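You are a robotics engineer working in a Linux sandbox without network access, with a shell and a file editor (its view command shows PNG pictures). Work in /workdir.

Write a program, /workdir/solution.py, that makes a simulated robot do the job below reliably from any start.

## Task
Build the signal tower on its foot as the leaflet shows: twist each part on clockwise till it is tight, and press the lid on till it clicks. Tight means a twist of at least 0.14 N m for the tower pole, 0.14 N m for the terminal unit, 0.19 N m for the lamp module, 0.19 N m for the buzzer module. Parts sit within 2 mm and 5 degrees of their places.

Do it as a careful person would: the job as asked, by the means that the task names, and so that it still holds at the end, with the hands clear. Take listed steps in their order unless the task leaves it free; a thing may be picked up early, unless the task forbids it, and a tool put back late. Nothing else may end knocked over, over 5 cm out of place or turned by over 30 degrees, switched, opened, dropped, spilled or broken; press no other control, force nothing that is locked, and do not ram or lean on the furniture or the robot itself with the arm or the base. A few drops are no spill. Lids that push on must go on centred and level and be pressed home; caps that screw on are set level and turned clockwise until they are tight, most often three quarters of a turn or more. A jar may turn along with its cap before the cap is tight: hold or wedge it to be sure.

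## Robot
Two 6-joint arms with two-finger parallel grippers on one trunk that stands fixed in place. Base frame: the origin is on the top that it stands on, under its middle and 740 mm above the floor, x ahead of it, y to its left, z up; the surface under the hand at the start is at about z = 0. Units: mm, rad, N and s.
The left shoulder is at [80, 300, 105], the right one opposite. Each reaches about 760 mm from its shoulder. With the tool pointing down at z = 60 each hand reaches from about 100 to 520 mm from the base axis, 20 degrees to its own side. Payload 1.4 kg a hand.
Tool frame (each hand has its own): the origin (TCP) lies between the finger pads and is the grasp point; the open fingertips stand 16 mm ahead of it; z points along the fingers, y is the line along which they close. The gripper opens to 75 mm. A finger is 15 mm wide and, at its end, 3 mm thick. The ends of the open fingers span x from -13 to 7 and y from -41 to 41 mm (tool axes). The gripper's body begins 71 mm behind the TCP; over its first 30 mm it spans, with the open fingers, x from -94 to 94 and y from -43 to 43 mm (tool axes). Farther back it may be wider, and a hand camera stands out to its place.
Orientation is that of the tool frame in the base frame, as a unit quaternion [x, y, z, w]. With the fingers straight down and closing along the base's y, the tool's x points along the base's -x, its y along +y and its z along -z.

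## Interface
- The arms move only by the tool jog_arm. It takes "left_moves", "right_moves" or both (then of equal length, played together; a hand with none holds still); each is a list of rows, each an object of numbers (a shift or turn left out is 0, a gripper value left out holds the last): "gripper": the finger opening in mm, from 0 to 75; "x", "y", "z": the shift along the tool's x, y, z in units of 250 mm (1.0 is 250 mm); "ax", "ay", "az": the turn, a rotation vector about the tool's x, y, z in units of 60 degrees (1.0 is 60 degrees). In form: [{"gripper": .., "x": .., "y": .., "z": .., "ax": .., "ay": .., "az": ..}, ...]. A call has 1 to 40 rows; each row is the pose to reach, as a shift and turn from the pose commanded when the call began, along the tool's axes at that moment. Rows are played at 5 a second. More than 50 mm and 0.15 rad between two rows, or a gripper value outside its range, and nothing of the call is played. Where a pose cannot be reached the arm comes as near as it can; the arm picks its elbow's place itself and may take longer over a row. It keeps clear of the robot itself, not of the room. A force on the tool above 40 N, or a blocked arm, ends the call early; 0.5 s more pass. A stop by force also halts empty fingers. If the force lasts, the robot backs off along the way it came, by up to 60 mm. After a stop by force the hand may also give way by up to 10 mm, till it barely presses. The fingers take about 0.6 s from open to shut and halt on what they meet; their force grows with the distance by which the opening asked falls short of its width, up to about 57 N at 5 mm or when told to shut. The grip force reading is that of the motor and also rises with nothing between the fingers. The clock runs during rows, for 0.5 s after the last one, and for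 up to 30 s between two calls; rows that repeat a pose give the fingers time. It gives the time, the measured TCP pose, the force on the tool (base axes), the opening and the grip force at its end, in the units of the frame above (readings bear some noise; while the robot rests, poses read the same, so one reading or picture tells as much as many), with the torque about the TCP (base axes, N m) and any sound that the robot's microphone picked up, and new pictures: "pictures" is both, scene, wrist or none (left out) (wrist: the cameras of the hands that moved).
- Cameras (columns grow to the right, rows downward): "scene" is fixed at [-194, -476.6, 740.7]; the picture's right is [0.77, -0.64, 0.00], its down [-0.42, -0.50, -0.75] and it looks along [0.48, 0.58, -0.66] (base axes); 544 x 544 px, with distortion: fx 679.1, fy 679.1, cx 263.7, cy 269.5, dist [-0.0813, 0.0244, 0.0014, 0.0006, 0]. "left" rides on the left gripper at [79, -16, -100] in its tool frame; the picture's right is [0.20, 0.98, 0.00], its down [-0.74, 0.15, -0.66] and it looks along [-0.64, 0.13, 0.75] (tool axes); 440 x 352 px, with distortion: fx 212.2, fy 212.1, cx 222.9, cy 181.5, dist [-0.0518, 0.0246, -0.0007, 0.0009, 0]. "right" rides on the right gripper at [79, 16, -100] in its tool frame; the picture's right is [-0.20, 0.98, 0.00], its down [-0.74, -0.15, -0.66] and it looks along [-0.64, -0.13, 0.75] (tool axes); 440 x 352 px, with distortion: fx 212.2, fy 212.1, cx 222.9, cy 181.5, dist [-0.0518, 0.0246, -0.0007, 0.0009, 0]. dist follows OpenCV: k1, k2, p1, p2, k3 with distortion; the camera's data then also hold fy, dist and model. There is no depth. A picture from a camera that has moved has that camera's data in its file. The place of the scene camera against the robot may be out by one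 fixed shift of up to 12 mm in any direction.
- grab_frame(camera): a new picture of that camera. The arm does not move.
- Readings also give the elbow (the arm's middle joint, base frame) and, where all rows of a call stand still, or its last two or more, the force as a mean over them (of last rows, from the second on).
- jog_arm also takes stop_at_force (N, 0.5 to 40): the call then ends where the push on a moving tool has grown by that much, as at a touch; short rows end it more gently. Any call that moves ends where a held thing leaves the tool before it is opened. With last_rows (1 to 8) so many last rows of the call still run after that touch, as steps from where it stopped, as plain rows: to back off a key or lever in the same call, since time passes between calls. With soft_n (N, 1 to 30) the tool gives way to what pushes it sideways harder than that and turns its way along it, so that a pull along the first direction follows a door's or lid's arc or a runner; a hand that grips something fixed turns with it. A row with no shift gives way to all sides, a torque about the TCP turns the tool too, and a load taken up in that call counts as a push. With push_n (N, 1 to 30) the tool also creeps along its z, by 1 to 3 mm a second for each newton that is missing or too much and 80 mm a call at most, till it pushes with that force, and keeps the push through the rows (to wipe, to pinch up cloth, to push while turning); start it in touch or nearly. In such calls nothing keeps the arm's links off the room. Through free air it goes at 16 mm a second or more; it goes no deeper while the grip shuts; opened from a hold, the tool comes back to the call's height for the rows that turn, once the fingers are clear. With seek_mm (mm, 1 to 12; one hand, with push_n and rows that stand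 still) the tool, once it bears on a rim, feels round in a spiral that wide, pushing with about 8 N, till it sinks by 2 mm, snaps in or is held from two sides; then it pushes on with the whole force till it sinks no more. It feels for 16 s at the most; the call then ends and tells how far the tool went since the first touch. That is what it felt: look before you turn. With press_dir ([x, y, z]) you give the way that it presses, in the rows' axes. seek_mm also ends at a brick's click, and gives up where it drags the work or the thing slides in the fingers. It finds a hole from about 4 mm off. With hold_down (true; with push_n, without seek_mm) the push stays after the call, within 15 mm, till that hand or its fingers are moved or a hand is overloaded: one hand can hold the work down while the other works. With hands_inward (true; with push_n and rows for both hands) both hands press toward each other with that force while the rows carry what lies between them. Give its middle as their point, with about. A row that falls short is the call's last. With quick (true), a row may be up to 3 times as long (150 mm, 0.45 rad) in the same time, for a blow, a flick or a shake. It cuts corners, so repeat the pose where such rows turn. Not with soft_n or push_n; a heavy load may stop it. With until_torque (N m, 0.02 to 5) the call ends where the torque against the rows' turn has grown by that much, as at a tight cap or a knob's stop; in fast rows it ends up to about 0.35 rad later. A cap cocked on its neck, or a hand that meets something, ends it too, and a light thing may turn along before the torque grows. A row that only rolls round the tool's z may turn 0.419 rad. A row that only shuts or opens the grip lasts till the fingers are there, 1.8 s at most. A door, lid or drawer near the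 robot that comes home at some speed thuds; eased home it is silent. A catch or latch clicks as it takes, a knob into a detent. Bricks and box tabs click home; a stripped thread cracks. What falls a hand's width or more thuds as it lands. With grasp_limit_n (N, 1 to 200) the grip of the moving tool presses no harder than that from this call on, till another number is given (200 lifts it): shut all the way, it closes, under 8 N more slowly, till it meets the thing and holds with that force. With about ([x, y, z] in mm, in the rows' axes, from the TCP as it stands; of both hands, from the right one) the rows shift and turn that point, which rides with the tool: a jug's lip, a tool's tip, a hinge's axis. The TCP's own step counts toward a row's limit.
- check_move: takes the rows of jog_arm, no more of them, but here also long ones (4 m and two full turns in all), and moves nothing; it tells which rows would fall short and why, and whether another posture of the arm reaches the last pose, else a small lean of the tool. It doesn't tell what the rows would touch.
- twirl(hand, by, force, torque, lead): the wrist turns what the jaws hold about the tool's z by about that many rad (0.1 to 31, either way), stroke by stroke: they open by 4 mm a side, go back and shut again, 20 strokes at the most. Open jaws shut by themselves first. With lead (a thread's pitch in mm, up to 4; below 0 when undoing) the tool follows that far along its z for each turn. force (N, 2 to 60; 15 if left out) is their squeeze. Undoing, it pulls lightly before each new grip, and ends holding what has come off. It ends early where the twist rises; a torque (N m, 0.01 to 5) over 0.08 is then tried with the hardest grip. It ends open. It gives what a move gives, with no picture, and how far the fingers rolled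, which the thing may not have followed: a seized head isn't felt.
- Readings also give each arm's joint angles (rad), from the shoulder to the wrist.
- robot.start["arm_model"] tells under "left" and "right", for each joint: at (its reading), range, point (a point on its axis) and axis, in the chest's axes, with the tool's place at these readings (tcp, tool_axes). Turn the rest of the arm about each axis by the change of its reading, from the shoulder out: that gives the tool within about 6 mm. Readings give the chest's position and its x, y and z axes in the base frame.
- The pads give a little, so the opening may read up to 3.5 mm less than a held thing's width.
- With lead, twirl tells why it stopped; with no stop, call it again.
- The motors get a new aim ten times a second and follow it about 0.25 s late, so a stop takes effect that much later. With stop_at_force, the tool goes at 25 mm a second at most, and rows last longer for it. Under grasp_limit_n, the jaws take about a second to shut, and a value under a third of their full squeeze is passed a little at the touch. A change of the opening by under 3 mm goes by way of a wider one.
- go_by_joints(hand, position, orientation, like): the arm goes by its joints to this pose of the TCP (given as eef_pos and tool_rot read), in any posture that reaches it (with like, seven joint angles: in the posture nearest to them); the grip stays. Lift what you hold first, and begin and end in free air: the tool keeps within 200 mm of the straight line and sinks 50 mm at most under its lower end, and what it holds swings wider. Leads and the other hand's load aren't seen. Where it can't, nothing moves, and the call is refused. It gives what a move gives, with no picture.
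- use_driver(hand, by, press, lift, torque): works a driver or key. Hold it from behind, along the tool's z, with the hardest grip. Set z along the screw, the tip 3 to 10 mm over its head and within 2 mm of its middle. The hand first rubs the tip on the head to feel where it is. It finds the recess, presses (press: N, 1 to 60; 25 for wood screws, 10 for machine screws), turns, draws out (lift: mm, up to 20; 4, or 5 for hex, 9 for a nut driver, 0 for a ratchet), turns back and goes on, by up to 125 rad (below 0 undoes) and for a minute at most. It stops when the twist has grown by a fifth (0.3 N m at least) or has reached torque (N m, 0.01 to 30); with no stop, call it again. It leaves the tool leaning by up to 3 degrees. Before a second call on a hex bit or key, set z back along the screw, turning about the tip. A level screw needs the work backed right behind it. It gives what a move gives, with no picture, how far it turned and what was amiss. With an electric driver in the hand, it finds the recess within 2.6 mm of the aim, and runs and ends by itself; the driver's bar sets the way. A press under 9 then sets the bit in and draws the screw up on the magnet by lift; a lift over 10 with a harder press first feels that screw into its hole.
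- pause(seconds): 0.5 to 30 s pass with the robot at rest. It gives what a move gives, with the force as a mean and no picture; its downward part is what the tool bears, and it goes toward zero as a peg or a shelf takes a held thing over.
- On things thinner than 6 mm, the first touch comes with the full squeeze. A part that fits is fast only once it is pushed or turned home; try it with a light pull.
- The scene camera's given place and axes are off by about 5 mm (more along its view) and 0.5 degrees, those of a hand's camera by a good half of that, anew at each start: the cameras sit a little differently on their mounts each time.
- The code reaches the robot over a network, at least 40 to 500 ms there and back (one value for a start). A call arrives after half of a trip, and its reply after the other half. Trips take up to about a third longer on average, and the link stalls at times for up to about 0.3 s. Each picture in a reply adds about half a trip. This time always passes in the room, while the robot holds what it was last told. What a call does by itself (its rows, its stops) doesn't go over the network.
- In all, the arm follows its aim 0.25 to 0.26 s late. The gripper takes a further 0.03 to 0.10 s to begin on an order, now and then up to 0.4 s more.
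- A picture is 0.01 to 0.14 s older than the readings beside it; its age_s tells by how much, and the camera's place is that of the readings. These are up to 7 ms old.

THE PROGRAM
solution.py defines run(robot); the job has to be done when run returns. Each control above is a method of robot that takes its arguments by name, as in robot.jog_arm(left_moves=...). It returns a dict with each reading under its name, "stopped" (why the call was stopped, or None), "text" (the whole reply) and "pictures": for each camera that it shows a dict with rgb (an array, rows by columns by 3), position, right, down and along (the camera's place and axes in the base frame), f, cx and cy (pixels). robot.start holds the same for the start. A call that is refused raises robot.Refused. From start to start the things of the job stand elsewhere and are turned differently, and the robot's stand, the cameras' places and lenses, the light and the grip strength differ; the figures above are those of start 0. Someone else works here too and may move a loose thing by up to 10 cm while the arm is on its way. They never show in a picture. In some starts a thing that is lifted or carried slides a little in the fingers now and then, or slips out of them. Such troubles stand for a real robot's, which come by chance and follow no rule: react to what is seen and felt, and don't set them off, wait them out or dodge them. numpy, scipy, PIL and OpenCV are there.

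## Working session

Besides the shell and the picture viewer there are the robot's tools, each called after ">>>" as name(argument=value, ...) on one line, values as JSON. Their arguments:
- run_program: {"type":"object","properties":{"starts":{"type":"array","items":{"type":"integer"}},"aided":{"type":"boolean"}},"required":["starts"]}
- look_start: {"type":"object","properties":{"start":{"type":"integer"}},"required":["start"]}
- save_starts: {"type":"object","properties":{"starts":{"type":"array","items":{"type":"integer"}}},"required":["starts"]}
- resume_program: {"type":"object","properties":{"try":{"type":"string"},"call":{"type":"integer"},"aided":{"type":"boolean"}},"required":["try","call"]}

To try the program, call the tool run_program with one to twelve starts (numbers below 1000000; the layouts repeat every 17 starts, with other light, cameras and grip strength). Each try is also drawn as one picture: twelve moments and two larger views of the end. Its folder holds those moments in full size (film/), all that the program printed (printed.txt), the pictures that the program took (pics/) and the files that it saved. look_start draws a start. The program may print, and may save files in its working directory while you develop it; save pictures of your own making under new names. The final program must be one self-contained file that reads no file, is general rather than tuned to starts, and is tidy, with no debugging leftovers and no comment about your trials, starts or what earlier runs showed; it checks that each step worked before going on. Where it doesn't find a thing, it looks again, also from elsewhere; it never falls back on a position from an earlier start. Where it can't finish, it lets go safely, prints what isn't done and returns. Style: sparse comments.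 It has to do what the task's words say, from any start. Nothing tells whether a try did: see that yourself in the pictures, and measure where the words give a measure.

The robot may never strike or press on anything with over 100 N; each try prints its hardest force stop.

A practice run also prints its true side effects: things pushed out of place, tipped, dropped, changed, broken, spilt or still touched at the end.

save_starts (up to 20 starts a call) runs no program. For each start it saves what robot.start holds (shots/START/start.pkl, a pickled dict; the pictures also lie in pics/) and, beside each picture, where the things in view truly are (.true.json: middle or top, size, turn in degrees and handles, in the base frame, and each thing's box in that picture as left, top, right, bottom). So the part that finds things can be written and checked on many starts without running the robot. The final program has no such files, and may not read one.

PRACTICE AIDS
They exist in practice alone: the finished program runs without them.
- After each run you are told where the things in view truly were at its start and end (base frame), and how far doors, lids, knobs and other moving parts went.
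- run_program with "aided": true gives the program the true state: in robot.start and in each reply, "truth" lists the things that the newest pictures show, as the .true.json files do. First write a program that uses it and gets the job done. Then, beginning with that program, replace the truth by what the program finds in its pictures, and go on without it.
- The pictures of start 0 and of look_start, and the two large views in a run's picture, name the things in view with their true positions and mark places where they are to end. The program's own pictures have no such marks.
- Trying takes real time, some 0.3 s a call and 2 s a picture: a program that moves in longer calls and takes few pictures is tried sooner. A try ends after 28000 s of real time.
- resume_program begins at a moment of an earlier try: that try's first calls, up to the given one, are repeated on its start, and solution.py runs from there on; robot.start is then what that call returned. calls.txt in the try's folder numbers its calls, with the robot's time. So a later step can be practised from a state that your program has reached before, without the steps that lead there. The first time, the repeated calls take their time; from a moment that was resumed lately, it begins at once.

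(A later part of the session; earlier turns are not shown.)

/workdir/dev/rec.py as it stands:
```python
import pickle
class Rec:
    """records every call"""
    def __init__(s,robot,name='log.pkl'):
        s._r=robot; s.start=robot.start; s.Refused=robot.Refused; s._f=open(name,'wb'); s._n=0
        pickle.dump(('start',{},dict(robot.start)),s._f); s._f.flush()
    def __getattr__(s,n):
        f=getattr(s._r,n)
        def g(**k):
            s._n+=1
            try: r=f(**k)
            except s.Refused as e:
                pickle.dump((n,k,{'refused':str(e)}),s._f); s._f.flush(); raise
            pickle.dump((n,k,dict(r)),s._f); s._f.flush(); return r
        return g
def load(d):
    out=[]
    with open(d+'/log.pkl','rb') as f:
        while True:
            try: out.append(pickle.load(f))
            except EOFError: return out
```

>>> run_program(starts=[123,62,48], aided=true)

```text
start 123: the program ran to its end; ended at 1015 s after 526 calls; force stops 0; side effects: none; picture: runs/055_start123/film.png
truly, at the start (base frame, mm): tower pole middle [364.0, 139.0, 30.0], turned 175.0 degrees; terminal unit middle [191.0, 201.0, 21.0], turned -37.0 degrees; lamp module middle [254.0, -162.0, 21.0], turned 96.0 degrees; lamp module middle [402.0, 421.0, 21.0], turned -147.0 degrees; lamp module middle [152.0, 42.0, 21.0], turned 82.0 degrees; buzzer module middle [313.0, 279.0, 21.0], turned -17.0 degrees; tower lid middle [319.0, -10.0, 8.0], turned 120.0 degrees; small maze ring middle [456.0, -311.0, 9.0], turned -30.0 degrees; brass nut middle [445.0, -450.0, 8.0], turned -90.0 degrees; clear cover middle [295.0, -430.0, 22.0], turned -70.0 degrees; cover rest middle [295.0, -430.0, 6.0], turned -90.0 degrees; leaflet middle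 [516.0, 113.0, 133.0], turned -87.0 degrees; ring binder middle [530.0, 620.0, 159.0], turned -90.0 degrees; leaflet middle [591.0, -680.0, 133.0], turned -90.0 degrees
truly, at the end (base frame, mm): tower pole middle [300.0, 120.0, 44.0], turned -123.0 degrees; terminal unit middle [300.0, 120.0, 85.0], turned 13.0 degrees; lamp module middle [300.0, 120.0, 122.0], turned 128.0 degrees; lamp module middle [300.0, 120.0, 158.0], turned 131.0 degrees; lamp module middle [300.0, 120.0, 194.0], turned 27.0 degrees; buzzer module middle [300.0, 120.0, 230.0], turned -101.0 degrees; tower lid middle [300.0, 120.0, 254.0], turned 135.0 degrees; clear cover middle [295.0, -430.0, 22.0], turned -70.0 degrees; cover rest middle [295.0, -430.0, 6.0], turned -90.0 degrees; small maze ring middle [456.0, -311.0, 9.0], turned -30.0 degrees; brass nut middle [445.0, -450.0, 8.0], turned -90.0 degrees; leaflet middle [516.0, 113.0, 133.0], turned -87.0 degrees; ring binder middle [530.0, 620.0, 159.0], turned -90.0 degrees
amber lamp: it is not where it was
The tower is built.

start 62: the program ran to its end; ended at 762 s after 364 calls; force stops 0; side effects: none; picture: runs/055_start62/film.png
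truly, at the start (base frame, mm): tower pole middle [185.0, -382.0, 30.0], turned -65.0 degrees; terminal unit middle [96.0, 3.0, 21.0], turned -155.0 degrees; lamp module middle [366.0, -81.0, 21.0], turned -137.0 degrees; lamp module middle [397.0, -261.0, 21.0], turned 137.0 degrees; buzzer module middle [195.0, -182.0, 21.0], turned 137.0 degrees; tower lid middle [407.0, -166.0, 8.0], turned -67.0 degrees; leaflet middle [567.0, -199.0, 133.0], turned -90.0 degrees; ring binder middle [530.0, 320.0, 159.0], turned -90.0 degrees; small maze ring middle [456.0, -611.0, 9.0], turned -30.0 degrees
truly, at the end (base frame, mm): tower pole middle [300.0, -180.0, 44.0], turned 154.0 degrees; terminal unit middle [300.0, -180.0, 85.0], turned 14.0 degrees; lamp module middle [300.0, -180.0, 122.0], turned -172.0 degrees; lamp module middle [300.0, -180.0, 158.0], turned -96.0 degrees; lamp module middle [300.0, -180.0, 194.0], turned 131.0 degrees; buzzer module middle [300.0, -180.0, 230.0], turned 130.0 degrees; tower lid middle [300.0, -180.0, 254.0], turned 22.0 degrees; ring binder middle [530.0, 320.0, 159.0], turned -90.0 degrees; small maze ring middle [456.0, -611.0, 9.0], turned -30.0 degrees; leaflet middle [567.0, -199.0, 133.0], turned -90.0 degrees; clear cover middle [295.0, -730.0, 22.0], turned -70.0 degrees; cover rest middle [295.0, -730.0, 6.0], turned -90.0 degrees
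The tower is built.

start 48: the program ran to its end; ended at 1204 s after 730 calls; force stops 0; side effects: none; picture: runs/055_start48/film.png
truly, at the start (base frame, mm): tower pole middle [363.0, -127.0, 30.0], turned -150.0 degrees; terminal unit middle [390.0, 366.0, 21.0], turned -40.0 degrees; lamp module middle [228.0, -30.0, 21.0], turned 115.0 degrees; lamp module middle [154.0, 209.0, 21.0], turned -171.0 degrees; lamp module middle [287.0, -205.0, 21.0], turned -155.0 degrees; buzzer module middle [366.0, 186.0, 21.0], turned 161.0 degrees; tower lid middle [370.0, -10.0, 8.0], turned 137.0 degrees; small maze ring middle [456.0, -361.0, 9.0], turned -30.0 degrees; clear cover middle [295.0, -480.0, 22.0], turned -70.0 degrees; brass nut middle [445.0, -500.0, 8.0], turned -90.0 degrees; cover rest middle [295.0, -480.0, 6.0], turned -90.0 degrees; leaflet middle [581.0, 68.0, 133.0], turned -91.0 degrees; ring binder middle [530.0, 570.0, 159.0], turned -90.0 degrees
truly, at the end (base frame, mm): tower pole middle [300.0, 70.0, 44.0], turned -104.0 degrees; terminal unit middle [300.0, 70.0, 85.0], turned -17.0 degrees; lamp module middle [300.0, 70.0, 122.0], turned 71.0 degrees; lamp module middle [300.0, 70.0, 158.0], turned 74.0 degrees; lamp module middle [300.0, 70.0, 194.0], turned -136.0 degrees; buzzer module middle [300.0, 70.0, 230.0], turned 97.0 degrees; tower lid middle [300.0, 70.0, 254.0], turned 156.0 degrees; clear cover middle [295.0, -480.0, 22.0], turned -70.0 degrees; cover rest middle [295.0, -480.0, 6.0], turned -90.0 degrees; small maze ring middle [456.0, -361.0, 9.0], turned -30.0 degrees; brass nut middle [445.0, -500.0, 8.0], turned -90.0 degrees; ring binder middle [530.0, 570.0, 159.0], turned -90.0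 degrees
red lamp: it does not go on
The tower is built.
```

```bash
cd /workdir; ls dev | head -100; ls runs | tail -30; cp dev/final_v3.py solution.py; wc -l solution.py; diff -r dev/src dev/src_v3
```

```text
__pycache__
all.sh
arm0.py
arm1.py
ba.py
base.py
build.py
c1.py
c2.py
c3.py
c4.py
c5.py
c6.py
cal0.pkl
cal1.pkl
cal6.pkl
cam.py
close1.py
d1.py
d2.py
d3.py
d4.py
d5.py
d6.py
d7.py
drift.py
e1.py
e2.py
e3.py
e4.py
e_chk.py
ed.py
ex1.py
final_v1.py
final_v2.py
final_v3.py
fit1.py
fit2.py
fit3.py
fits.py
fr1.py
fr2.py
h1.py
hand1.py
hm.py
hooks.py
jl.py
jq.py
kin.py
layouts.py
leaf0.png
lg.py
m0.png
m1.png
m1.py
m2.png
m2.py
m3.py
m4.py
m5.py
m6.py
model.py
mont.py
o1.py
o2.py
o3.py
o4.py
off1.py
off2.py
off3.py
off4.py
off5.py
p1.py
p2.py
p3.py
p4.py
p5.py
p6.py
p7.py
p8.py
pics.py
prof1.py
prof2.py
q1.py
q2.py
q3.py
q4.py
q5.py
q6.py
q7.py
q8.py
q9.py
r1.py
rec.py
sc.py
see.py
share.py
show.sh
slips.py
sol.py
048_start79
049_start73
049_start90
050_start66
050_start69
050_start71
050_start73
051_start114
051_start115
051_start116
051_start117
051_start118
051_start119
051_start120
051_start121
051_start122
051_start123
051_start124
051_start125
052_start123
053_start123
053_start40
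053_start57
053_start8
054_start123
054_start62
054_start8
055_start123
055_start48
055_start62
1436 solution.py
diff -r dev/src/2_see.py dev/src_v3/2_see.py
62,64d61
<     def turned_to(self, axis):
<         return Thing(self.shape, self.middle - axis * self.height / 2, axis)
< 
67c64,65
<         return self.turned_to(np.r_[unit(direction[:2]) * norm(self.axis[:2]), self.axis[2]])
---
>         axis = np.r_[unit(direction[:2]) * norm(self.axis[:2]), self.axis[2]]
>         return Thing(self.shape, self.middle - axis * self.height / 2, axis)
diff -r dev/src/4_job.py dev/src_v3/4_job.py
22d21
< SWINGS = np.linspace(-.4, .4, 21)
314,331c313,322
<         """Keeps track of how the part sits in the fingers, where it may slide down and swing."""
<         expected, hinge = self.arm.held.out_of(*picture.tool), picture.tool[1][:, 1]
< 
<         def fit(guess, shift, lean):
<             sighting = picture.measure(guess, (), shift, lean)
<             return (picture.score(sighting.fitted), sighting.fitted) if sighting else (0, guess)
< 
<         def slid(swing):
<             guess = expected.shifted(-12 * expected.axis).turned_to(turn(swing * hinge) @ expected.axis)
<             score, part = fit(picture.match(guess, 18, plane=hinge)[1], 1.5, .02)
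<             return score - .06 - .1 * abs(swing), part, part.middle - expected.middle
< 
<         score, part = fit(expected, 1, .012)
<         slid_score, _, slide = slid(0)
<         if slid_score - .01 * max(norm(slide[:2]) + .5 * slide[2], 0) > score:
<             score, part, _ = max(map(slid, SWINGS), key=lambda found: found[0] - .02 * norm(found[2][:2]))
<         note('follow', name, np.round([score, slid_score], 2), (part.middle - expected.middle).round(1), np.degrees(part.axis - expected.axis).round(1), self.arm.gap)
<         if score < .2:
---
>         """Keeps track of how the part sits in the fingers."""
>         expected = self.arm.held.out_of(*picture.tool)
>         _, slid = picture.match(expected.shifted(-12 * expected.axis), 18, plane=picture.tool[1][:, 1])
>         fits = [picture.measure(expected, (), 1, .012), picture.measure(slid, (), 1.5, .02)]
>         slide = slid.origin - expected.origin
>         doubt = .06 + .01 * max(norm(slide[:2]) + .5 * slide[2], 0)
>         scores = [picture.score(fit.fitted) - bias if fit else 0 for fit, bias in zip(fits, (0, doubt))]
>         part = max(scores) > .2 and fits[np.argmax(scores)].fitted
>         note('follow', name, np.round(scores, 2), (slid.origin - expected.origin).round(1), part and (part.middle - expected.middle).round(1), part and np.degrees(part.axis - expected.axis).round(1), self.arm.gap)
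>         if not part:
444,446d434
<         room = self.table.room(arm, arm.holding(arm.held, seat, arc.spin, [0]), opening(arc.grip), 'foot')
<         if norm(arm.held.axis - arc.grip.axis) > .1 and room < 0:
<             raise Mishap('it has swung too far in the fingers')
458,459d445
<             if offset[2] < -1.5:
<                 raise Mishap('it hangs beside its seat')
```

```bash
cd /workdir; cat runs/055_start48/printed.txt; grep -n -B25 -A6 -i "does not go on" runs/055_start48/notes.txt | cut -c1-220 | head -90
```

```text
red lamp: it does not go on
The tower is built.
266-[545] offset [7.5 9.4 7.7] [-1.6 -2.4] | true [306.0, 79.0, 201.0] yaw -45.0 tilt 3
267-[553] follow red lamp [0.66 0.61] [ 0.1 -0.1 -0. ] [-0.1 -0.  -0. ] 48.8
268-[553] tower 0.55 [-2.4  0.   0.4] [-0.3  0. ] [299.1  62.4   0. ]
269-[553] offset [19.7 32.6 30.8] [-5.4 -6.9] | true [317.0, 100.0, 224.0] yaw -45.0 tilt 9
270-[561] follow red lamp [0.64 0.58] [-0.1  0.2 -0. ] [ 0.  -0.3 -0. ] 48.8
271-[561] tower 0.49 [-1.6  0.3  1.1] [-0.2  0. ] [299.1  62.4   0. ]
272-[561] offset [ 9.  25.7 13.7] [-2.9 -4.1] | true [307.0, 94.0, 207.0] yaw -45.0 tilt 5
273-[569] follow red lamp [0.67 0.61] [ 0. -0. -0.] [-0.1 -0.  -0. ] 48.8
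274-[569] tower 0.49 [-1.5 -0.1  1.5] [-0.1 -0.1] [299.1  62.4   0. ]
275-[569] offset [15.  31.  16.2] [-4. -5.] | true [313.0, 99.0, 209.0] yaw -45.0 tilt 6
276-[571] follow red lamp [0.64 0.58] [-0.2  0.   0. ] [ 0.2 -0.1  0. ] 48.8
277-[571] tower 0.47 [-0.6  0.4  0.8] [-0.1  0. ] [299.1  62.4   0. ]
278-[571] offset [ 1.9 15.7  7.4] [-1.6 -2.6] | true [301.0, 84.0, 201.0] yaw -45.0 tilt 3
279-[579] follow red lamp [0.64 0.58] [ 0.  -0.1  0.1] [0.1 0.  0. ] 48.8
280-[579] tower 0.48 [-1.7  0.3  1. ] [-0.2  0.2] [299.1  62.4   0. ]
281-[579] offset [21.1 13.8  9.6] [-3.1 -3.6] | true [319.0, 83.0, 203.0] yaw -45.0 tilt 5
282-[587] follow red lamp [0.62 0.56] [-0.  0.  0.] [-0.  -0.1 -0. ] 48.8
283-[587] tower 0.51 [-1.8 -0.1  1.2] [-0.2  0.1] [299.1  62.4   0. ]
284-[587] offset [20.6 14.3 12.5] [-3.4 -3.9] | true [319.0, 83.0, 206.0] yaw -45.0 tilt 5
285-[595] follow red lamp [0.64 0.58] [ 0.   0.1 -0.1] [0.1 0.1 0. ] 48.8
286-[595] tower 0.58 [ 0.5 -0.7  0.7] [ 0.1 -0. ] [299.1  62.4   0. ]
287-[595] offset [20.7 14.7 14.2] [-3.5 -4.3] | true [319.0, 83.0, 208.0] yaw -45.0 tilt 6
288-[597] follow red lamp [0.63 0.57] [-0.1  0.1  0. ] [ 0.1 -0.2 -0. ] 48.8
289-[597] tower 0.58 [ 0.6 -0.4  0.4] [-0.1 -0. ] [299.1  62.4   0. ]
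290-[597] offset [9.1 1.7 7.7] [-2.  -2.6] | true [308.0, 71.0, 201.0] yaw -45.0 tilt 3
291:>>> red lamp: it does not go on
292-[599] put away red lamp 0 [160.    25.    20.05] [0. 0. 1.] 0.0
293-[599] route 0.15 22.9 0.0 [26.7 22.9] 2.6 2.4
294-[606] route 0 41.4 0.0 [41.4 58.2] 0.8 0.8
295-[608] route 0 57.0 0.0 [57.  57.4] 1.6 1.6
296-[610] search red lamp 73 [(0.32, [162.0, 29.0]), (0.31, [162.0, 29.0]), (0.25, [164.0, 27.0])]
297-[610] route 0.15 28.3 0.0 [57.1 34.2] 3.4 3.2
```

```bash
cd /workdir; cat dev/src/4_job.py
```

```text
# ---- The job ----

# In the leaflet's order: height of the seat, way down and turn until home, torque asked for, the height on
# the part that is gripped, this far beyond the TCP, and the height at which a fallen part is gripped.
Part = namedtuple('Part', 'seat travel twist torque hold deep low')
PARTS = {
    'pole': Part(14.4, 4.5, 6 * np.pi, .14, 36, 0, 11),
    'terminal unit': Part(64.4, 4.5, 6 * np.pi, .14, 23, 0, 24),
    'green lamp': Part(100.6, 2, np.pi / 2, .19, 22, 0, 15),
    'amber lamp': Part(136.7, 2, np.pi / 2, .19, 22, 0, 15),
    'red lamp': Part(172.8, 2, np.pi / 2, .19, 22, 0, 15),
    'buzzer': Part(208.9, 2, np.pi / 2, .19, 22, 0, 15),
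    'lid': Part(245.2, 1.3, 0, 0, 4.5, 15, 4.5),
}
# Postures as reach, swing, height, heading and tilt.
DRAWN_BACK = (160, 0, 150, 0, 0)
HOMES = [(150, swing, 150, swing, .15) for swing in np.arange(-.4, .55, .1)]
SURVEY = [(150, .2, 150, -.45, 0), (150, .3, 150, .45, 0), (170, .9, 150, 1.45, 0), (280, .9, 150, 1.7, 0), (300, .8, 140, .8, .3),
          (280, .8, 150, -.2, 0), (250, .5, 190, .6, .55), (200, .5, 190, 1.5, .45)]
SEARCH_POINTS = [(x, y, 0) for x in (330, 140) for y in (0, 180, -180)] + [(x, y, 0) for y in (400, -400) for x in (350, 130)]
TILTS = np.arange(-.56, 1.2, .14)
SWINGS = np.linspace(-.4, .4, 21)
ABOVE, HOVER, PRESS = 55, 42, 6
# Where a part is tried on its seat, along and across the line of sight.
NUDGES = [(0, 0), (0, 0), (2.5, 0), (-2.5, 0), (5, 0), (-5, 0), (0, 2), (0, -2), (7.5, 0), (-7.5, 0)]
ATTEMPTS = 10

Hold = namedtuple('Hold', 'cost arm grip spin last', defaults=[None])


def cheapest(holds):
    return min(holds, key=lambda hold: hold.cost)


def grip_on(name, tilt, tipped=0., deep=0):
    """A part in tool axes, as held by a hand that is tilted forward; a fallen part is tipped forward."""
    part = PARTS[name]
    hold, deep = part.hold, max(deep, part.deep)
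    if tipped:
        fallen = resting(name, (0, 0), rot(1, tipped) @ UP)
        hold, deep = part.low, max(deep, 23 - (fallen.origin + part.low * fallen.axis)[2])
    axis = -np.array([np.sin(tilt + tipped), 0, np.cos(tilt + tipped)])
    return Thing(SHAPES[name], [-3 + .7 * deep * np.sin(tilt), 0, deep] - hold * axis, axis)


def grip_by_ends(name, side, deep):
    axis = np.array([0, side, 0])
    return Thing(SHAPES[name], [-3, 0, deep] - axis * SHAPES[name][-1][2] / 2, axis)


def by_ends(grip):
    return abs(grip.axis[1]) > .7


def top_freedom(grip):
    """From 0 to 1: how well the other hand gets at the top of a part that is held like this."""
    return 0 if by_ends(grip) else ramp(abs(wrap(np.arctan2(-grip.axis[0], -grip.axis[2]) - .3)), 1.8, 2.4)


def width(grip):
    return grip.height if by_ends(grip) else 2 * grip.radius


def opening(grip):
    return min(width(grip) + 22, 75)


class Builder:
    def __init__(self, robot):
        self.failures = (Mishap, robot.Refused)
        self.arms = [Arm(robot, side) for side in ('left', 'right')]
        self.arms[0].other, self.arms[1].other = self.arms[::-1]
        self.table = Table(self.arms)
        self.known, self.random = None, self.table.random
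        self.last_seen = {}
        self.seated = False

    def survey(self):
        def visit(arm, posture, pace=1):
            self.insist('survey', lambda _: arm.move([arm.posture(*posture)], pace), 1)

        for arm in self.arms:
            visit(arm, DRAWN_BACK, .7)
        pictures = []
        for arm in self.arms:
            for view in SURVEY:
                visit(arm, view)
                pictures.append(arm.look())
            visit(arm, DRAWN_BACK)
        self.table.learn(pictures)
        self.known = self.table.known
        for arm in self.arms:
            clear, _ = self.table.clearance(arm, arm.posture(*np.transpose(HOMES)), 75, None, None, None)
            home = HOMES[np.minimum(clear, 15).argmax()]
            visit(arm, home)
            arm.home = arm.posture(*home)
        note('known', {n: t.origin[:2].round().tolist() for n, t in self.known.items()})

    def go(self, arm, goal, fingers=None):
        arm.move(self.table.route(arm, goal, max(arm.gap, fingers or 0)), fingers=fingers)

    def rest(self, arm):
        if norm(arm.q - arm.home) > .1:
            self.go(arm, arm.home)

    def travel(self, arm, goal, fingers=None):
        """One arm works while the other rests; each may have to make way for the other first."""
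        try:
            self.rest(arm.other)
        except Mishap:
            self.rest(arm)
            self.rest(arm.other)
        self.arm = arm
        self.go(arm, goal, fingers)

    # Finding things

    def views(self, point, distance, but):
        """Two pictures of a place, from different sides."""
        arm = min(self.arms, key=lambda a: norm(a.base - point) - 100 * (a is self.arm))
        q = arm.posture(*self.random.uniform([140, -1.5, 90, -2, -.2], [430, 1.6, 300, 2.4, .7], (4000, 5)).T)
        q = q[self.table.room(arm, q, 75) > ROOMY]
        eye, axes = arm.camera(q)
        ray = unit(point - eye)
        cost = 25 * norm(ray - unit(axes @ [0, -.35, 1])) ** 2 + ray[:, 2] + abs(norm(point - eye) - distance) / 150
        cost += 2 * self.table.hidden(point + 20 * UP, eye, but)
        pictures = []
        for _ in range(2):
            self.travel(arm, q[cost.argmin()], 75)
            pictures.append(arm.look())
            cost += 2 * ramp(norm(ray - ray[cost.argmin()]), .8, .2)
        return pictures

    def find(self, name):
        """Looks around, first where the thing was last, and checks each find from close by."""
        pictures, lost = [], name in self.last_seen
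        on_tower = [self.seat(name).shifted(PARTS[name].travel / 2 * UP)] if lost else []
        self.known.update({name: seat for seat in on_tower})
        try:
            for point in self.last_seen.get(name, []) + SEARCH_POINTS:
                pictures += self.views(np.array(point), 280, name)
                poses = self.table.search(pictures, name, lost)[:1]
                if poses:
                    near = poses[0].middle
                    pictures += self.views(near, 170, name)
                    poses = [pose for pose in self.table.search(pictures, name, lost) if norm(pose.middle - near) < 40][:14]
                thing = self.table.identify(pictures, name, poses + on_tower)
                if thing:
                    break
                self.table.doubts += [(name, pose.middle) for pose in poses[:1]]
            else:
                self.table.doubts.clear()
                raise Mishap('it is nowhere to be seen')
        finally:
            self.known.pop(name, None)
        self.seated = lost and norm(thing.middle - on_tower[0].middle) < 1
        if not self.seated:
            self.known[name] = thing = self.table.right_way_round(pictures, thing) if lost and name == 'pole' else thing
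            if look_up(self.table.heights, thing.middle) and self.table.plausible(thing) == 1:
                self.table.chart(pictures, [thing])

    def lose(self, name, where):
        self.known.pop(name, None)
        near_tower = norm((where - self.seat(name).origin)[:2]) < 50
        self.last_seen[name] = [self.seat(name).origin] * int(near_tower) + [where * [1, 1, 0]]

    def give_up_place(self, name, why):
        place = self.known[name].middle
        self.table.doubts.append((name, place))
        self.lose(name, place)
        raise Mishap(why)

    # Planning

    def seat(self, name):
        return Thing(SHAPES[name], self.known['foot'].origin + PARTS[name].seat * UP)

    def best_pick(self, name, thing, arm, grip):
        spins = np.linspace(-np.pi, np.pi, 64, endpoint=False)
        q = arm.holding(grip, thing, spins[:, None], [0, 25, ABOVE])
        room = self.table.room(arm, q, opening(grip), name).min(1)
        backward, roll, _ = arm.tool(q[:, 0])[1][:, 2].T
        cost = crowding(room) + .2 * (q[:, 0, 4:] ** 2).sum(1) + .5 * np.maximum(backward, 0) ** 2 + 20 * ramp(abs(roll), .2, .6)
        cost += 4 * np.maximum(*(self.table.hidden(thing.middle, arm.camera(q[:, i])[0], name) for i in (0, -1)))
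        cost[(room < 2) | (abs(roll) > .6)] = np.inf
        return Hold(cost.min(), arm, grip, spins[cost.argmin()])

    def best_arc(self, name, arm, grip):
        """The run of headings over which the hand can best turn a part on the tower."""
        seat, twist = self.seat(name), PARTS[name].twist
        bearing = seat.origin - arm.base
        spins = np.arctan2(bearing[1], bearing[0]) + np.arange(-2.4, 2.4, .06)
        room = self.table.room(arm, arm.holding(grip, seat, spins[:, None], [0, HOVER]), opening(grip), 'foot').min(1)
        options = [Hold(np.inf, arm, grip, 0)]
        for least in (25, 19, 14, 9, 5):
            runs, count = ndimage.label(room > least)
            for run in (spins[runs == i + 1] for i in range(count)):
                span = min(run[-1] - run[0], 1.3 * twist)
                if span >= min(.6, twist):
                    cost = crowding(least) + (.4 * twist + 1) / max(span, 1e-3) * (twist > 0) + 5 * max(np.arccos(-grip.axis[2]) - .8, 0)
                    options.append(Hold(cost, arm, grip, run.mean() + span / 2, run.mean() - span / 2))
        return cheapest(options)

    def shaken(self, holds, shake):
        return [hold._replace(cost=hold.cost + shake * self.random.random()) for hold in holds]

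    def plan(self, name, shake):
        """How to pick an upright part up, and where to take it: to the tower or, for another grip, to a free spot."""
        ways = [(arm, grip_on(name, tilt)) for arm in self.arms for tilt in TILTS]
        picks = self.shaken([self.best_pick(name, self.known[name], *way) for way in ways], shake)
        arcs = [self.best_arc(name, *way) for way in ways]
        pick_cost, arc_cost = (np.array([hold.cost for hold in holds]) for holds in (picks, arcs))
        i = (pick_cost + arc_cost).argmin()
        options = [(pick_cost[i] + arc_cost[i], picks[i], arcs[i], None)]
        if options[0][0] > pick_cost.min() + arc_cost.min() + 4:
            for point in self.table.free_spots(name):
                spot = resting(name, point)
                puts = [self.best_pick(name, spot, *way) for way in ways]
                put_cost = np.array([hold.cost for hold in puts])
                i = (pick_cost + put_cost).argmin()
                options.append((pick_cost[i] + put_cost[i] + (put_cost + arc_cost).min() + 3, picks[i], puts[i], spot))
        cost, pick, place, spot = min(options, key=lambda option: option[0])
        note('plan', name, round(cost, 1), pick.arm.side, np.round([np.arcsin(-pick.grip.axis[0]), pick.cost, pick.spin], 2), np.round([place.cost, place.spin, place.last or 0], 2), spot and spot.origin)
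        return (pick, place, spot) if np.isfinite(cost) else None

    def plan_rescue(self, name, shake):
        """How to pick up a part that has fallen or is hemmed in, if possible so that its top stays free."""
        thing, picks = self.known[name], []
        tipped = np.arccos(thing.axis[2])
        for deep in (0, 10):
            grips = [grip_on(name, tilt, side * tipped, deep) for side in (1, -1) for tilt in TILTS]
            grips += [grip_by_ends(name, side, deep) for side in (1, -1) if abs(thing.axis[2]) < .5]
            for pick in (self.best_pick(name, thing, arm, grip) for arm in self.arms for grip in grips):
                freedom = top_freedom(pick.grip)
                picks.append(pick._replace(cost=pick.cost + .3 * deep + (4 * (1 - freedom) if freedom else 12)))
        pick = cheapest(self.shaken(picks, shake))
        note('rescue', name, pick.arm.side, np.round([np.arctan2(-pick.grip.axis[0], -pick.grip.axis[2]), pick.cost, pick.spin], 2))
        if np.isinf(pick.cost):
            self.give_up_place(name, 'no hand can reach it')
        return pick

    def plan_meeting(self, name):
        """A posture in which the hand offers its part, with the other hand's grip and orientation for taking it."""
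        giver, taker, options = self.arm, self.arm.other, []
        for tilt in (0, .3, .6):
            q = self.random.uniform(LOWER, UPPER, (100000, 6))
            q = q[(abs(giver.tool(q)[0] - [270, 0, 260]) < [130, 220, 120]).all(1)]
            (p, R), grip = giver.tool(q), grip_on(name, tilt)
            facing = R @ frame_about(giver.held.axis).T @ rot(2, self.random.uniform(0, 2 * np.pi, len(q))) @ frame_about(grip.axis)
            p = p + R @ giver.held.origin - facing @ grip.origin
            taking = np.stack([taker.joints(p - back * facing[..., 2], facing) for back in (0, ABOVE)], 1)
            room = self.table.room(taker, taking, opening(grip), alone=True).min(1)
            q, taking, facing, room = (values[room > 10] for values in (q, taking[:, 0], facing, room))
            room = np.minimum(room, self.table.room(giver, q, opening(grip), load=giver.held, alone=True))
            (ours, sizes), (theirs, radii) = giver.balls(q, giver.gap), taker.balls(taking, opening(grip))
            apart = (norm(ours[:, :, None] - theirs[:, None]) - sizes[:, None] - radii).min((1, 2))
            options += zip(crowding(room - 8) + crowding(apart), room, apart, q, [grip] * len(q), facing)
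        _, room, apart, *meeting = min(options, key=lambda option: option[0], default=(0, 0, 0))
        note('meeting', len(options), round(room), round(apart))
        if room < 10 or apart < 0:
            raise Mishap('the hands cannot meet')
        return meeting

    # Picking and carrying

    def check_neighbours(self, name, picture):
        """Another part that has left its place may now be in the way, so it is looked for first."""
        for other in PARTS:
            if other != name and other in self.known and picture.lacks(self.known[other], self.table.things(other)):
                self.lose(other, self.known[other].middle)
                self.insist(other, lambda _: self.find(other), 1)
                raise Mishap(f'the {other} has been moved')

    def locate(self, name, reach):
        """Measures a loose part from close by; it must be within half of this reach from its known place."""
        picture, thing, others = self.arm.look(), self.known[name], self.table.things(name)
        self.check_neighbours(name, picture)
        _, guess = picture.match(thing, reach, others=others, plane=UP, trust=.2)
        score, guess = picture.match(guess, 2, others=others)
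        sighting = score > (.17 if name == 'pole' else .25) and picture.measure(guess, others, 1.5, .01 + .1 * norm(thing.axis[:2]))
        note('locate', name, round(float(score), 2), sighting and (sighting.fitted.middle - thing.middle).round(1), sighting and (sighting.fitted.axis - thing.axis).round(2), sighting and round(picture.marks(name, sighting.fitted), 1), truth(self, name))
        if not sighting:
            self.give_up_place(name, 'it is not where it was')
        found = self.known[name] = thing.headed(sighting.fitted.axis).shifted(sighting.fitted.middle - thing.middle)
< truncated lines 286-322 >
...ge) @ expected.axis)
            score, part = fit(picture.match(guess, 18, plane=hinge)[1], 1.5, .02)
            return score - .06 - .1 * abs(swing), part, part.middle - expected.middle

        score, part = fit(expected, 1, .012)
        slid_score, _, slide = slid(0)
        if slid_score - .01 * max(norm(slide[:2]) + .5 * slide[2], 0) > score:
            score, part, _ = max(map(slid, SWINGS), key=lambda found: found[0] - .02 * norm(found[2][:2]))
        note('follow', name, np.round([score, slid_score], 2), (part.middle - expected.middle).round(1), np.degrees(part.axis - expected.axis).round(1), self.arm.gap)
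        if score < .2:
            raise Mishap('it has slid in the fingers')
        self.arm.held = part.within(*picture.tool)

    def hand_over(self, name):
        """The other hand takes the part by its top."""
        giver, taker = self.arm, self.arm.other
        offer, grip, facing = self.plan_meeting(name)
        self.travel(giver, offer)
        self.follow(name, giver.look())
        part = giver.held.out_of(*giver.tool(giver.q))
        facing = turn(np.cross(facing @ grip.axis, part.axis)) @ facing

        def taking(*backs):
            return [taker.joints(part.origin - facing @ (grip.origin + back * UP), facing) for back in backs]

        self.go(taker, *taking(ABOVE), opening(grip))
        for backs in ((ABOVE, 40, 25), (10, 0)):
            picture = taker.look()
            score, guess = picture.match(part, 9, trust=.2)
            sighting = score > .3 and picture.measure(guess, (), 3, .02)
            note('offered', round(float(score), 2), sighting and (sighting.fitted.middle - part.middle).round(1), part.middle, truth(self, name), picture=picture, part=part)
            if sighting:
                part = part.shifted(sighting.fitted.middle - part.middle)
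            taker.move(taking(*backs), .4)
        taker.reach(*taking(0), 1.5)
        if not self.close_on(taker, grip):
            raise Mishap('the other hand missed it')
        giver.held, taker.held = None, grip
        giver.release()
        p, R = giver.tool(giver.q)
        giver.move([giver.joints(p - back * R[:, 2], R) for back in (20, 40, ABOVE)], .4)
        self.take_up(name, taker, part)

    def put_down(self, name, spot, spin):
        arm = self.arm
        self.travel(arm, arm.holding(arm.held, spot, spin, ABOVE))
        # A light grip lets a part that hangs lower than thought slide up as it lands.
        arm.grip(0, 10)
        arm.reach(arm.holding(arm.held, spot, spin, 5), 1)
        arm.move([arm.holding(arm.held, spot, spin, -3)], .1)
        grip, arm.held, self.known[name] = arm.held, None, resting(name, spot.middle, spot.axis)
        arm.release()
        arm.move(arm.holding(grip, spot, spin, [20, ABOVE]), .5)

    def put_away(self, name):
        """Puts the held part on a free spot, upright if the grip allows; how it rests there is to be seen anew."""
        for drop in (0, 8, 20):
            spots = [resting(name, point, axis).shifted(drop * UP)
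                     for point in self.table.free_spots(name) for axis in np.r_[np.eye(3), -np.eye(3)]]
            puts = self.shaken([self.best_pick(name, spot, self.arm, self.arm.held) for spot in spots], .5)
            i = np.argmin([put.cost + 5 * (spot.axis[2] < 1) + 3 * (spot.axis[2] == 0) for spot, put in zip(spots, puts)])
            note('put away', name, drop, spots[i].middle, spots[i].axis, round(puts[i].cost, 1))
            if np.isfinite(puts[i].cost):
                self.put_down(name, spots[i], puts[i].spin)
                return self.lose(name, spots[i].middle)
        raise Mishap('there is no place to put it down')

    def fetch(self, name, shake):
        """Picks a part up with a grip that suits the tower; gives the arc for that grip, or None if it sits there already."""
        for _ in range(5):
            if name not in self.known and not self.seated:
                self.find(name)
            if self.seated:
                return None
            plan = self.known[name].axis[2] > .5 and self.plan(name, shake)
            if not plan:
                pick = self.plan_rescue(name, shake)
                self.pick(name, pick)
                if top_freedom(pick.grip):
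                    self.hand_over(name)
                self.put_away(name)
                continue
            pick, place, spot = plan
            self.pick(name, pick)
            if not spot:
                return place
            self.put_down(name, spot, place.spin)
        raise Mishap('no grip suits the tower')

    # At the tower

    def sight_seat(self, name, picture, part, learn=False):
        """Where this picture shows the part's seat on the tower."""
        tower, others = self.known['foot'], [part] + self.table.things('foot')
        score, guess = picture.match(tower, 6 if learn else 3, 5 * learn, others, least=.25)
        sighting = score > .2 and picture.measure(tower, others, 3 if learn else 1, .006, guess)
        if not sighting:
            raise Mishap('the tower is not to be seen')
        if learn:
            self.table.sightings.append(('foot', sighting))
            self.table.calibrate([picture])
            self.known['foot'] = Thing(tower.shape, self.table.places['foot'])
        seen = sighting.seen.out_of(picture.eye, picture.axes)
        note('tower', round(float(score), 2), (seen.origin + PARTS[name].seat * seen.axis - self.seat(name).origin).round(1), np.degrees(seen.axis[:2]).round(1), self.known['foot'].origin.round(1))
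        return Thing(SHAPES[name], seen.origin + PARTS[name].seat * seen.axis)

    def offset(self, name, learn=False):
        """Gives the seat, and the held part's offset from it and lean."""
        picture = self.arm.look()
        self.follow(name, picture)
        seat = self.sight_seat(name, picture, self.arm.held.out_of(*picture.tool), learn)
        if learn:
            self.follow(name, picture)
        part = self.arm.held.out_of(*picture.tool)
        note('offset', (part.origin - seat.origin).round(1), np.degrees(part.axis[:2]).round(1), truth(self, name))
        return seat, part.origin - seat.origin, norm(part.axis[:2])

    def set_on(self, name, arc):
        arm, part = self.arm, PARTS[name]
        low = self.known['foot'].height - part.seat + 7
        self.travel(arm, arm.holding(arm.held, self.seat(name), arc.spin, HOVER))
        seat, _, _ = self.offset(name, True)
        room = self.table.room(arm, arm.holding(arm.held, seat, arc.spin, [0]), opening(arc.grip), 'foot')
        if norm(arm.held.axis - arc.grip.axis) > .1 and room < 0:
            raise Mishap('it has swung too far in the fingers')
        arm.reach(arm.holding(arm.held, seat, arc.spin, low + 10), 2)
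        seat, _, _ = self.offset(name, True)
        away = unit((seat.origin - arm.camera(arm.q)[0]) * [1, 1, 0])
        for nudge in np.array(NUDGES) @ [away, np.cross(UP, away)]:
            for _ in range(3):
                arm.reach(arm.holding(arm.held, seat.shifted(nudge), arc.spin, low))
                seat, offset, lean = self.offset(name)
                if norm((offset - nudge)[:2]) < 1.2 and lean < .02:
                    break
            arm.move(arm.holding(arm.held, seat.shifted(nudge), arc.spin, [part.travel + 2, part.travel - 3]), .1)
            seat, offset, lean = self.offset(name)
            if offset[2] < -1.5:
                raise Mishap('it hangs beside its seat')
            if offset[2] < part.travel + 1.8 and norm((offset - nudge / 2)[:2]) < 3 + norm(nudge) / 2 and lean < .05:
                arm.held = arm.held.shifted(-nudge @ arm.tool(arm.q)[1])
                return seat
        raise Mishap('it does not go on')

    def take_hold(self, name, seat, grip, arc, lift, force):
        """Lets go of the part on the tower and grips it anew at the start of the arc."""
        arm = self.arm
        arm.release()
        y = arm.tool(arm.q)[1][:, 1]
        middle = (arc.spin + arc.last) / 2
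        spin = middle + wrap(np.arctan2(-y[0], y[1]) - middle)
        arm.move(arm.holding(grip, seat, np.linspace(spin, arc.spin, 12), lift), 1)
        arm.reach(arm.holding(grip, seat, arc.spin, lift), 1.4)
        arm.grip(0, force)
        if abs(arm.gap - width(grip)) > 4:
            self.seated = False
            self.lose(name, seat.origin)
            raise Mishap('it is not on the tower')

    def twist(self, name, seat, grip, arc):
        """Turns a seated part clockwise, stroke by stroke, until it is tight."""
        arm, part = self.arm, PARTS[name]
        clutch, tight = 1600 / width(grip), 2 * part.torque + .1
        arm.grip(0, clutch)
        turned, spin = 0, arc.spin
        while turned < part.twist + 8:
            if spin < arc.last + .12:
                self.take_hold(name, seat, grip, arc, part.travel * ramp(turned, part.twist, 0), clutch)
                spin = arc.spin
            quick = turned < part.twist - .6
            stroke = part.twist - .4 - turned if quick and turned else .4
            spins = np.arange(spin, max(arc.last, spin - stroke), -.05)
            path = arm.holding(grip, seat, spins, part.travel * ramp(turned + spin - spins, part.twist, 0) - PRESS)
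            firm = arm.move(path[1::2] if quick else path, .8 if quick else .3, until_torque=tight - .1)
            reached = spins[norm((path - arm.q) * [1, 0, 0, 1, 1, 1]).argmin()]
            note('stroke', firm, 'T', arm.torque, 'F', arm.reply[arm.side + '_force'], round(turned + spin - reached, 2), arm.gap, truth(self, name))
            if arm.torque > tight + .15:
                return reached
            if firm or arm.torque > tight - .15:
                for reached in reached - np.arange(.04, .25, .03):
                    arm.move([arm.holding(grip, seat, reached, -PRESS / 2)], .3)
                    note('  step', 'T', arm.torque, 'F', arm.reply[arm.side + '_force'], round(turned + spin - reached, 2), arm.gap, truth(self, name))
                    if arm.torque > tight:
                        return reached
            turned, spin = turned + max(spin - reached, .1), reached
        self.seated, arm.held = False, grip
        arm.move([arm.holding(grip, seat, spin, HOVER)], .3)
        raise Mishap('it does not get tight')

    def press(self, name, seat, grip, arc):
        arm = self.arm
        for depth in range(6, 40, 5):
            if 'snap' in arm.heard or 'click' in arm.heard:
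                break
            arm.move([arm.holding(grip, seat, arc.spin, -depth)], .1)
            note('press', depth, arm.heard, arm.reply[arm.side + '_force'], truth(self, name))
        else:
            raise Mishap('it does not click')
        return arc.spin

    def check_seated(self, name):
        picture = self.arm.look()
        seat = self.sight_seat(name, picture, self.seat(name))
        score, guess = picture.match(seat, 5)
        sighting = score > .2 and picture.measure(seat, (), 2, .01, guess)
        note('on tower', name, round(float(score), 2), sighting and (sighting.fitted.origin - seat.origin).round(1), truth(self, name))
        if not sighting or (sighting.fitted.origin - seat.origin)[2] > 3.5:
            raise Mishap('it does not sit right on the tower')

    def mount(self, name, shake):
        part, arc = PARTS[name], self.fetch(name, shake)
        if self.seated:
            arc = cheapest(self.shaken([self.best_arc(name, arm, grip_on(name, tilt)) for arm in self.arms for tilt in TILTS], shake))
            self.travel(arc.arm, arc.arm.holding(arc.grip, self.seat(name), arc.spin, HOVER), opening(arc.grip))
            seat, grip = self.sight_seat(name, self.arm.look(), self.seat(name), True), None
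        else:
            self.arm.heard = ''
            seat = self.set_on(name, arc)
            grip, self.arm.held, self.seated = self.arm.held, None, True
        if not grip or norm(grip.middle - arc.grip.middle) > 4.5 or norm(grip.axis - arc.grip.axis) > .1:
            grip = arc.grip
            self.take_hold(name, seat, grip, arc, part.travel, 15)
        spin = (self.twist if part.twist else self.press)(name, seat, grip, arc)
        self.arm.release()
        self.check_seated(name)
        self.arm.move(self.arm.holding(grip, seat, spin, [15, HOVER]), .5)
        rings = [(r, low + part.seat, high + part.seat, look) for r, low, high, look in SHAPES[name]]
        self.known['foot'] = Thing(self.known['foot'].shape[:-1] + rings, self.known['foot'].origin)
        self.seated = False

    # Getting over mishaps

    def back_off(self, arm):
        p, R = arm.tool(arm.q)
        ways = unit(np.array([UP, UP - R[:, 2], -R[:, 2], UP - 2 * R[:, 2]]))
        q = arm.joints(p + np.array([.5, 1])[:, None, None] * HOVER * ways, np.tile(R, (2, 4, 1, 1))).clip(LOWER + .05, UPPER - .05)
        room = np.minimum(*self.table.clearance(arm, np.r_[q[1], [arm.q]], arm.gap, None, arm.held, arm.other.q))
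        room[:4] -= 10 * norm(ways - ways[1]) * (R[2, 2] < -.3) + 50 * norm(ways - ways[2]) * bool(arm.other.held)
        if room[:4].max() > min(room[4], 10):
            arm.move(q[:, room[:4].argmax()], .4)

    def get_clear(self, name):
        """Lets go of a part that stands, backs off, and puts a carried part down."""
        for arm in sorted(self.arms, key=lambda a: bool(a.held)):
            if arm.held:
                arm.grip(0)
            if arm.held and arm.gap < 6:
                arm.held = None
                self.lose(name, arm.tool(arm.q)[0])
            if norm(arm.q - arm.home) > .1:
                if not arm.held:
                    arm.release()
                self.back_off(arm)
            if arm.held:
                self.arm = arm
                self.put_away(name)

    def insist(self, name, step, attempts=ATTEMPTS):
        """Repeats a step, with more and more chance in its plans, till it works; tells whether it did."""
        for attempt in range(attempts):
            try:
                if attempt and name in PARTS:
                    self.get_clear(name)
                step(min(attempt, 3))
                return True
            except self.failures as mishap:
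                print(f'{name}: {mishap}')
        return False

    def build(self):
        """Gives the parts that are not on the tower in the end."""
        left = list(PARTS)
        self.survey()
        for name in CUES:
            if name not in self.known:
                self.insist(name, lambda _: self.find(name), 1)
        while 'foot' in self.known and left and self.insist(left[0], lambda shake: self.mount(left[0], shake)):
            left.pop(0)
        if left:
            self.insist(left[0], lambda _: self.get_clear(left[0]), 3)
        for arm in (self.arm, self.arm.other):
            self.insist(arm.side + ' arm', lambda _: self.rest(arm), 3)
        return left


def run(robot):
    left = Builder(robot).build()
    print('Not done: ' + ', '.join(left) if left else 'The tower is built.')
```

```bash
cd /workdir; sed -n 225,268p runs/055_start48/notes.txt | cut -c1-200; grep -n -E "^ *(3[0-9][0-9]|4[0-9][0-9])" runs/055_start48/calls.txt | awk 'NR%1==0' | sed -n 1,5p | cut -c1-300
```

```text
[465] follow red lamp [0.64 0.58] [ 0.1 -0.1  0.1] [ 0.  -0.1 -0. ] 48.8
[465] tower 0.48 [-1.7  0.5  0.8] [-0.2  0.1] [299.1  62.4   0. ]
[465] offset [10.6 20.8 12.1] [-2.4 -3.3] | true [309.0, 90.0, 206.0] yaw -45.0 tilt 4
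[467] follow red lamp [0.61 0.55] [-0.2  0.  -0. ] [ 0.1 -0.   0. ] 48.8
[467] tower 0.54 [-0.   0.2  0.5] [-0.1  0. ] [299.1  62.4   0. ]
[467] offset [0.8 9.9 7.1] [-1.2 -1.9] | true [300.0, 79.0, 200.0] yaw -45.0 tilt 2
[475] follow red lamp [0.63 0.58] [ 0. -0.  0.] [0.  0.1 0. ] 48.8
[475] tower 0.57 [-2.3 -0.1  1. ] [-0.2  0.2] [299.1  62.4   0. ]
[475] offset [17.  10.9 11.6] [-2.4 -2.9] | true [316.0, 80.0, 205.0] yaw -45.0 tilt 4
[483] follow red lamp [0.62 0.56] [ 0.  0. -0.] [ 0.  -0.1 -0. ] 48.8
[483] tower 0.51 [-1.7  1.   1.2] [-0.2  0.2] [299.1  62.4   0. ]
[483] offset [13.7 10.3  9.5] [-2.1 -2.6] | true [312.0, 80.0, 202.0] yaw -45.0 tilt 3
[491] follow red lamp [0.68 0.62] [ 0.1 -0.1  0. ] [-0.1 -0.1 -0. ] 48.8
[491] tower 0.56 [-1.8  0.   1.1] [-0.2  0.1] [299.1  62.4   0. ]
[491] offset [19.6 17.9 21.6] [-4.  -4.8] | true [318.0, 86.0, 215.0] yaw -45.0 tilt 6
[493] follow red lamp [0.61 0.55] [-0.2  0.2 -0.1] [0.1 0.  0. ] 48.8
[493] tower 0.56 [ 0.4 -0.1  0.2] [-0.1 -0. ] [299.1  62.4   0. ]
[493] offset [5.2 1.6 7.2] [-1.5 -2. ] | true [304.0, 71.0, 201.0] yaw -45.0 tilt 2
[501] follow red lamp [0.63 0.57] [ 0.  0. -0.] [ 0.  -0.1 -0. ] 48.8
[501] tower 0.5 [-2.   0.2  0.2] [-0.1  0.1] [299.1  62.4   0. ]
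[501] offset [11.8 12.9 11.4] [-2.4 -2.9] | true [311.0, 82.0, 205.0] yaw -45.0 tilt 4
[509] follow red lamp [0.63 0.57] [ 0.1 -0.  -0. ] [0.1 0.1 0. ] 48.8
[509] tower 0.52 [ 0.4 -0.7  0. ] [ 0.1 -0.1] [299.1  62.4   0. ]
[509] offset [ 7.3 13.4 15.3] [-2.3 -3. ] | true [306.0, 82.0, 209.0] yaw -45.0 tilt 4
[517] follow red lamp [0.64 0.58] [ 0.  -0.2  0.1] [-0.  -0.2 -0. ] 48.8
[517] tower 0.54 [ 0.2 -1.4  0.2] [ 0.  -0.1] [299.1  62.4   0. ]
[517] offset [12.5 15.  18.1] [-3.2 -3.9] | true [311.0, 84.0, 212.0] yaw -45.0 tilt 5
[519] follow red lamp [0.63 0.57] [-0.1  0.3 -0.1] [0.2 0.1 0. ] 48.8
[519] tower 0.54 [0.2 0.4 0.2] [-0.  0.] [299.1  62.4   0. ]
[519] offset [1.4 2.5 7. ] [-1.1 -1.8] | true [301.0, 72.0, 200.0] yaw -45.0 tilt 2
[527] follow red lamp [0.65 0.59] [ 0.2 -0.3  0. ] [-0.1 -0.  -0. ] 48.8
[527] tower 0.57 [-1.5  0.5  0.2] [-0.1  0.1] [299.1  62.4   0. ]
[527] offset [20.5 23.5 22. ] [-4.5 -5.4] | true [318.0, 92.0, 215.0] yaw -45.0 tilt 7
[535] follow red lamp [0.63 0.57] [ 0.   0.2 -0. ] [-0.2 -0.1 -0. ] 48.8
[535] tower 0.57 [-1.   0.6  1.5] [-0.2  0.1] [299.1  62.4   0. ]
[535] offset [17.7 20.9 14.6] [-3.7 -4.2] | true [316.0, 89.0, 208.0] yaw -46.0 tilt 5
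[543] follow red lamp [0.65 0.59] [-0.  -0.1 -0.1] [0.1 0.  0. ] 48.8
[543] tower 0.5 [ 0.5 -0.7  1.6] [ 0.1 -0.1] [299.1  62.4   0. ]
[543] offset [22.5 26.5 18.3] [-4.4 -5.4] | true [320.0, 95.0, 212.0] yaw -45.0 tilt 7
[545] follow red lamp [0.63 0.57] [-0.1  0.   0.1] [ 0.1 -0.1 -0. ] 48.8
[545] tower 0.55 [ 1.  -0.5  0.5] [-0.   0.1] [299.1  62.4   0. ]
[545] offset [7.5 9.4 7.7] [-1.6 -2.4] | true [306.0, 79.0, 201.0] yaw -45.0 tilt 3
[553] follow red lamp [0.66 0.61] [ 0.1 -0.1 -0. ] [-0.1 -0.  -0. ] 48.8
[553] tower 0.55 [-2.4  0.   0.4] [-0.3  0. ] [299.1  62.4   0. ]
300:300 614.8 s jog_arm
301:301 615.9 s jog_arm
302:302 617.0 s jog_arm
303:303 618.0 s jog_arm
304:304 619.0 s jog_arm
```

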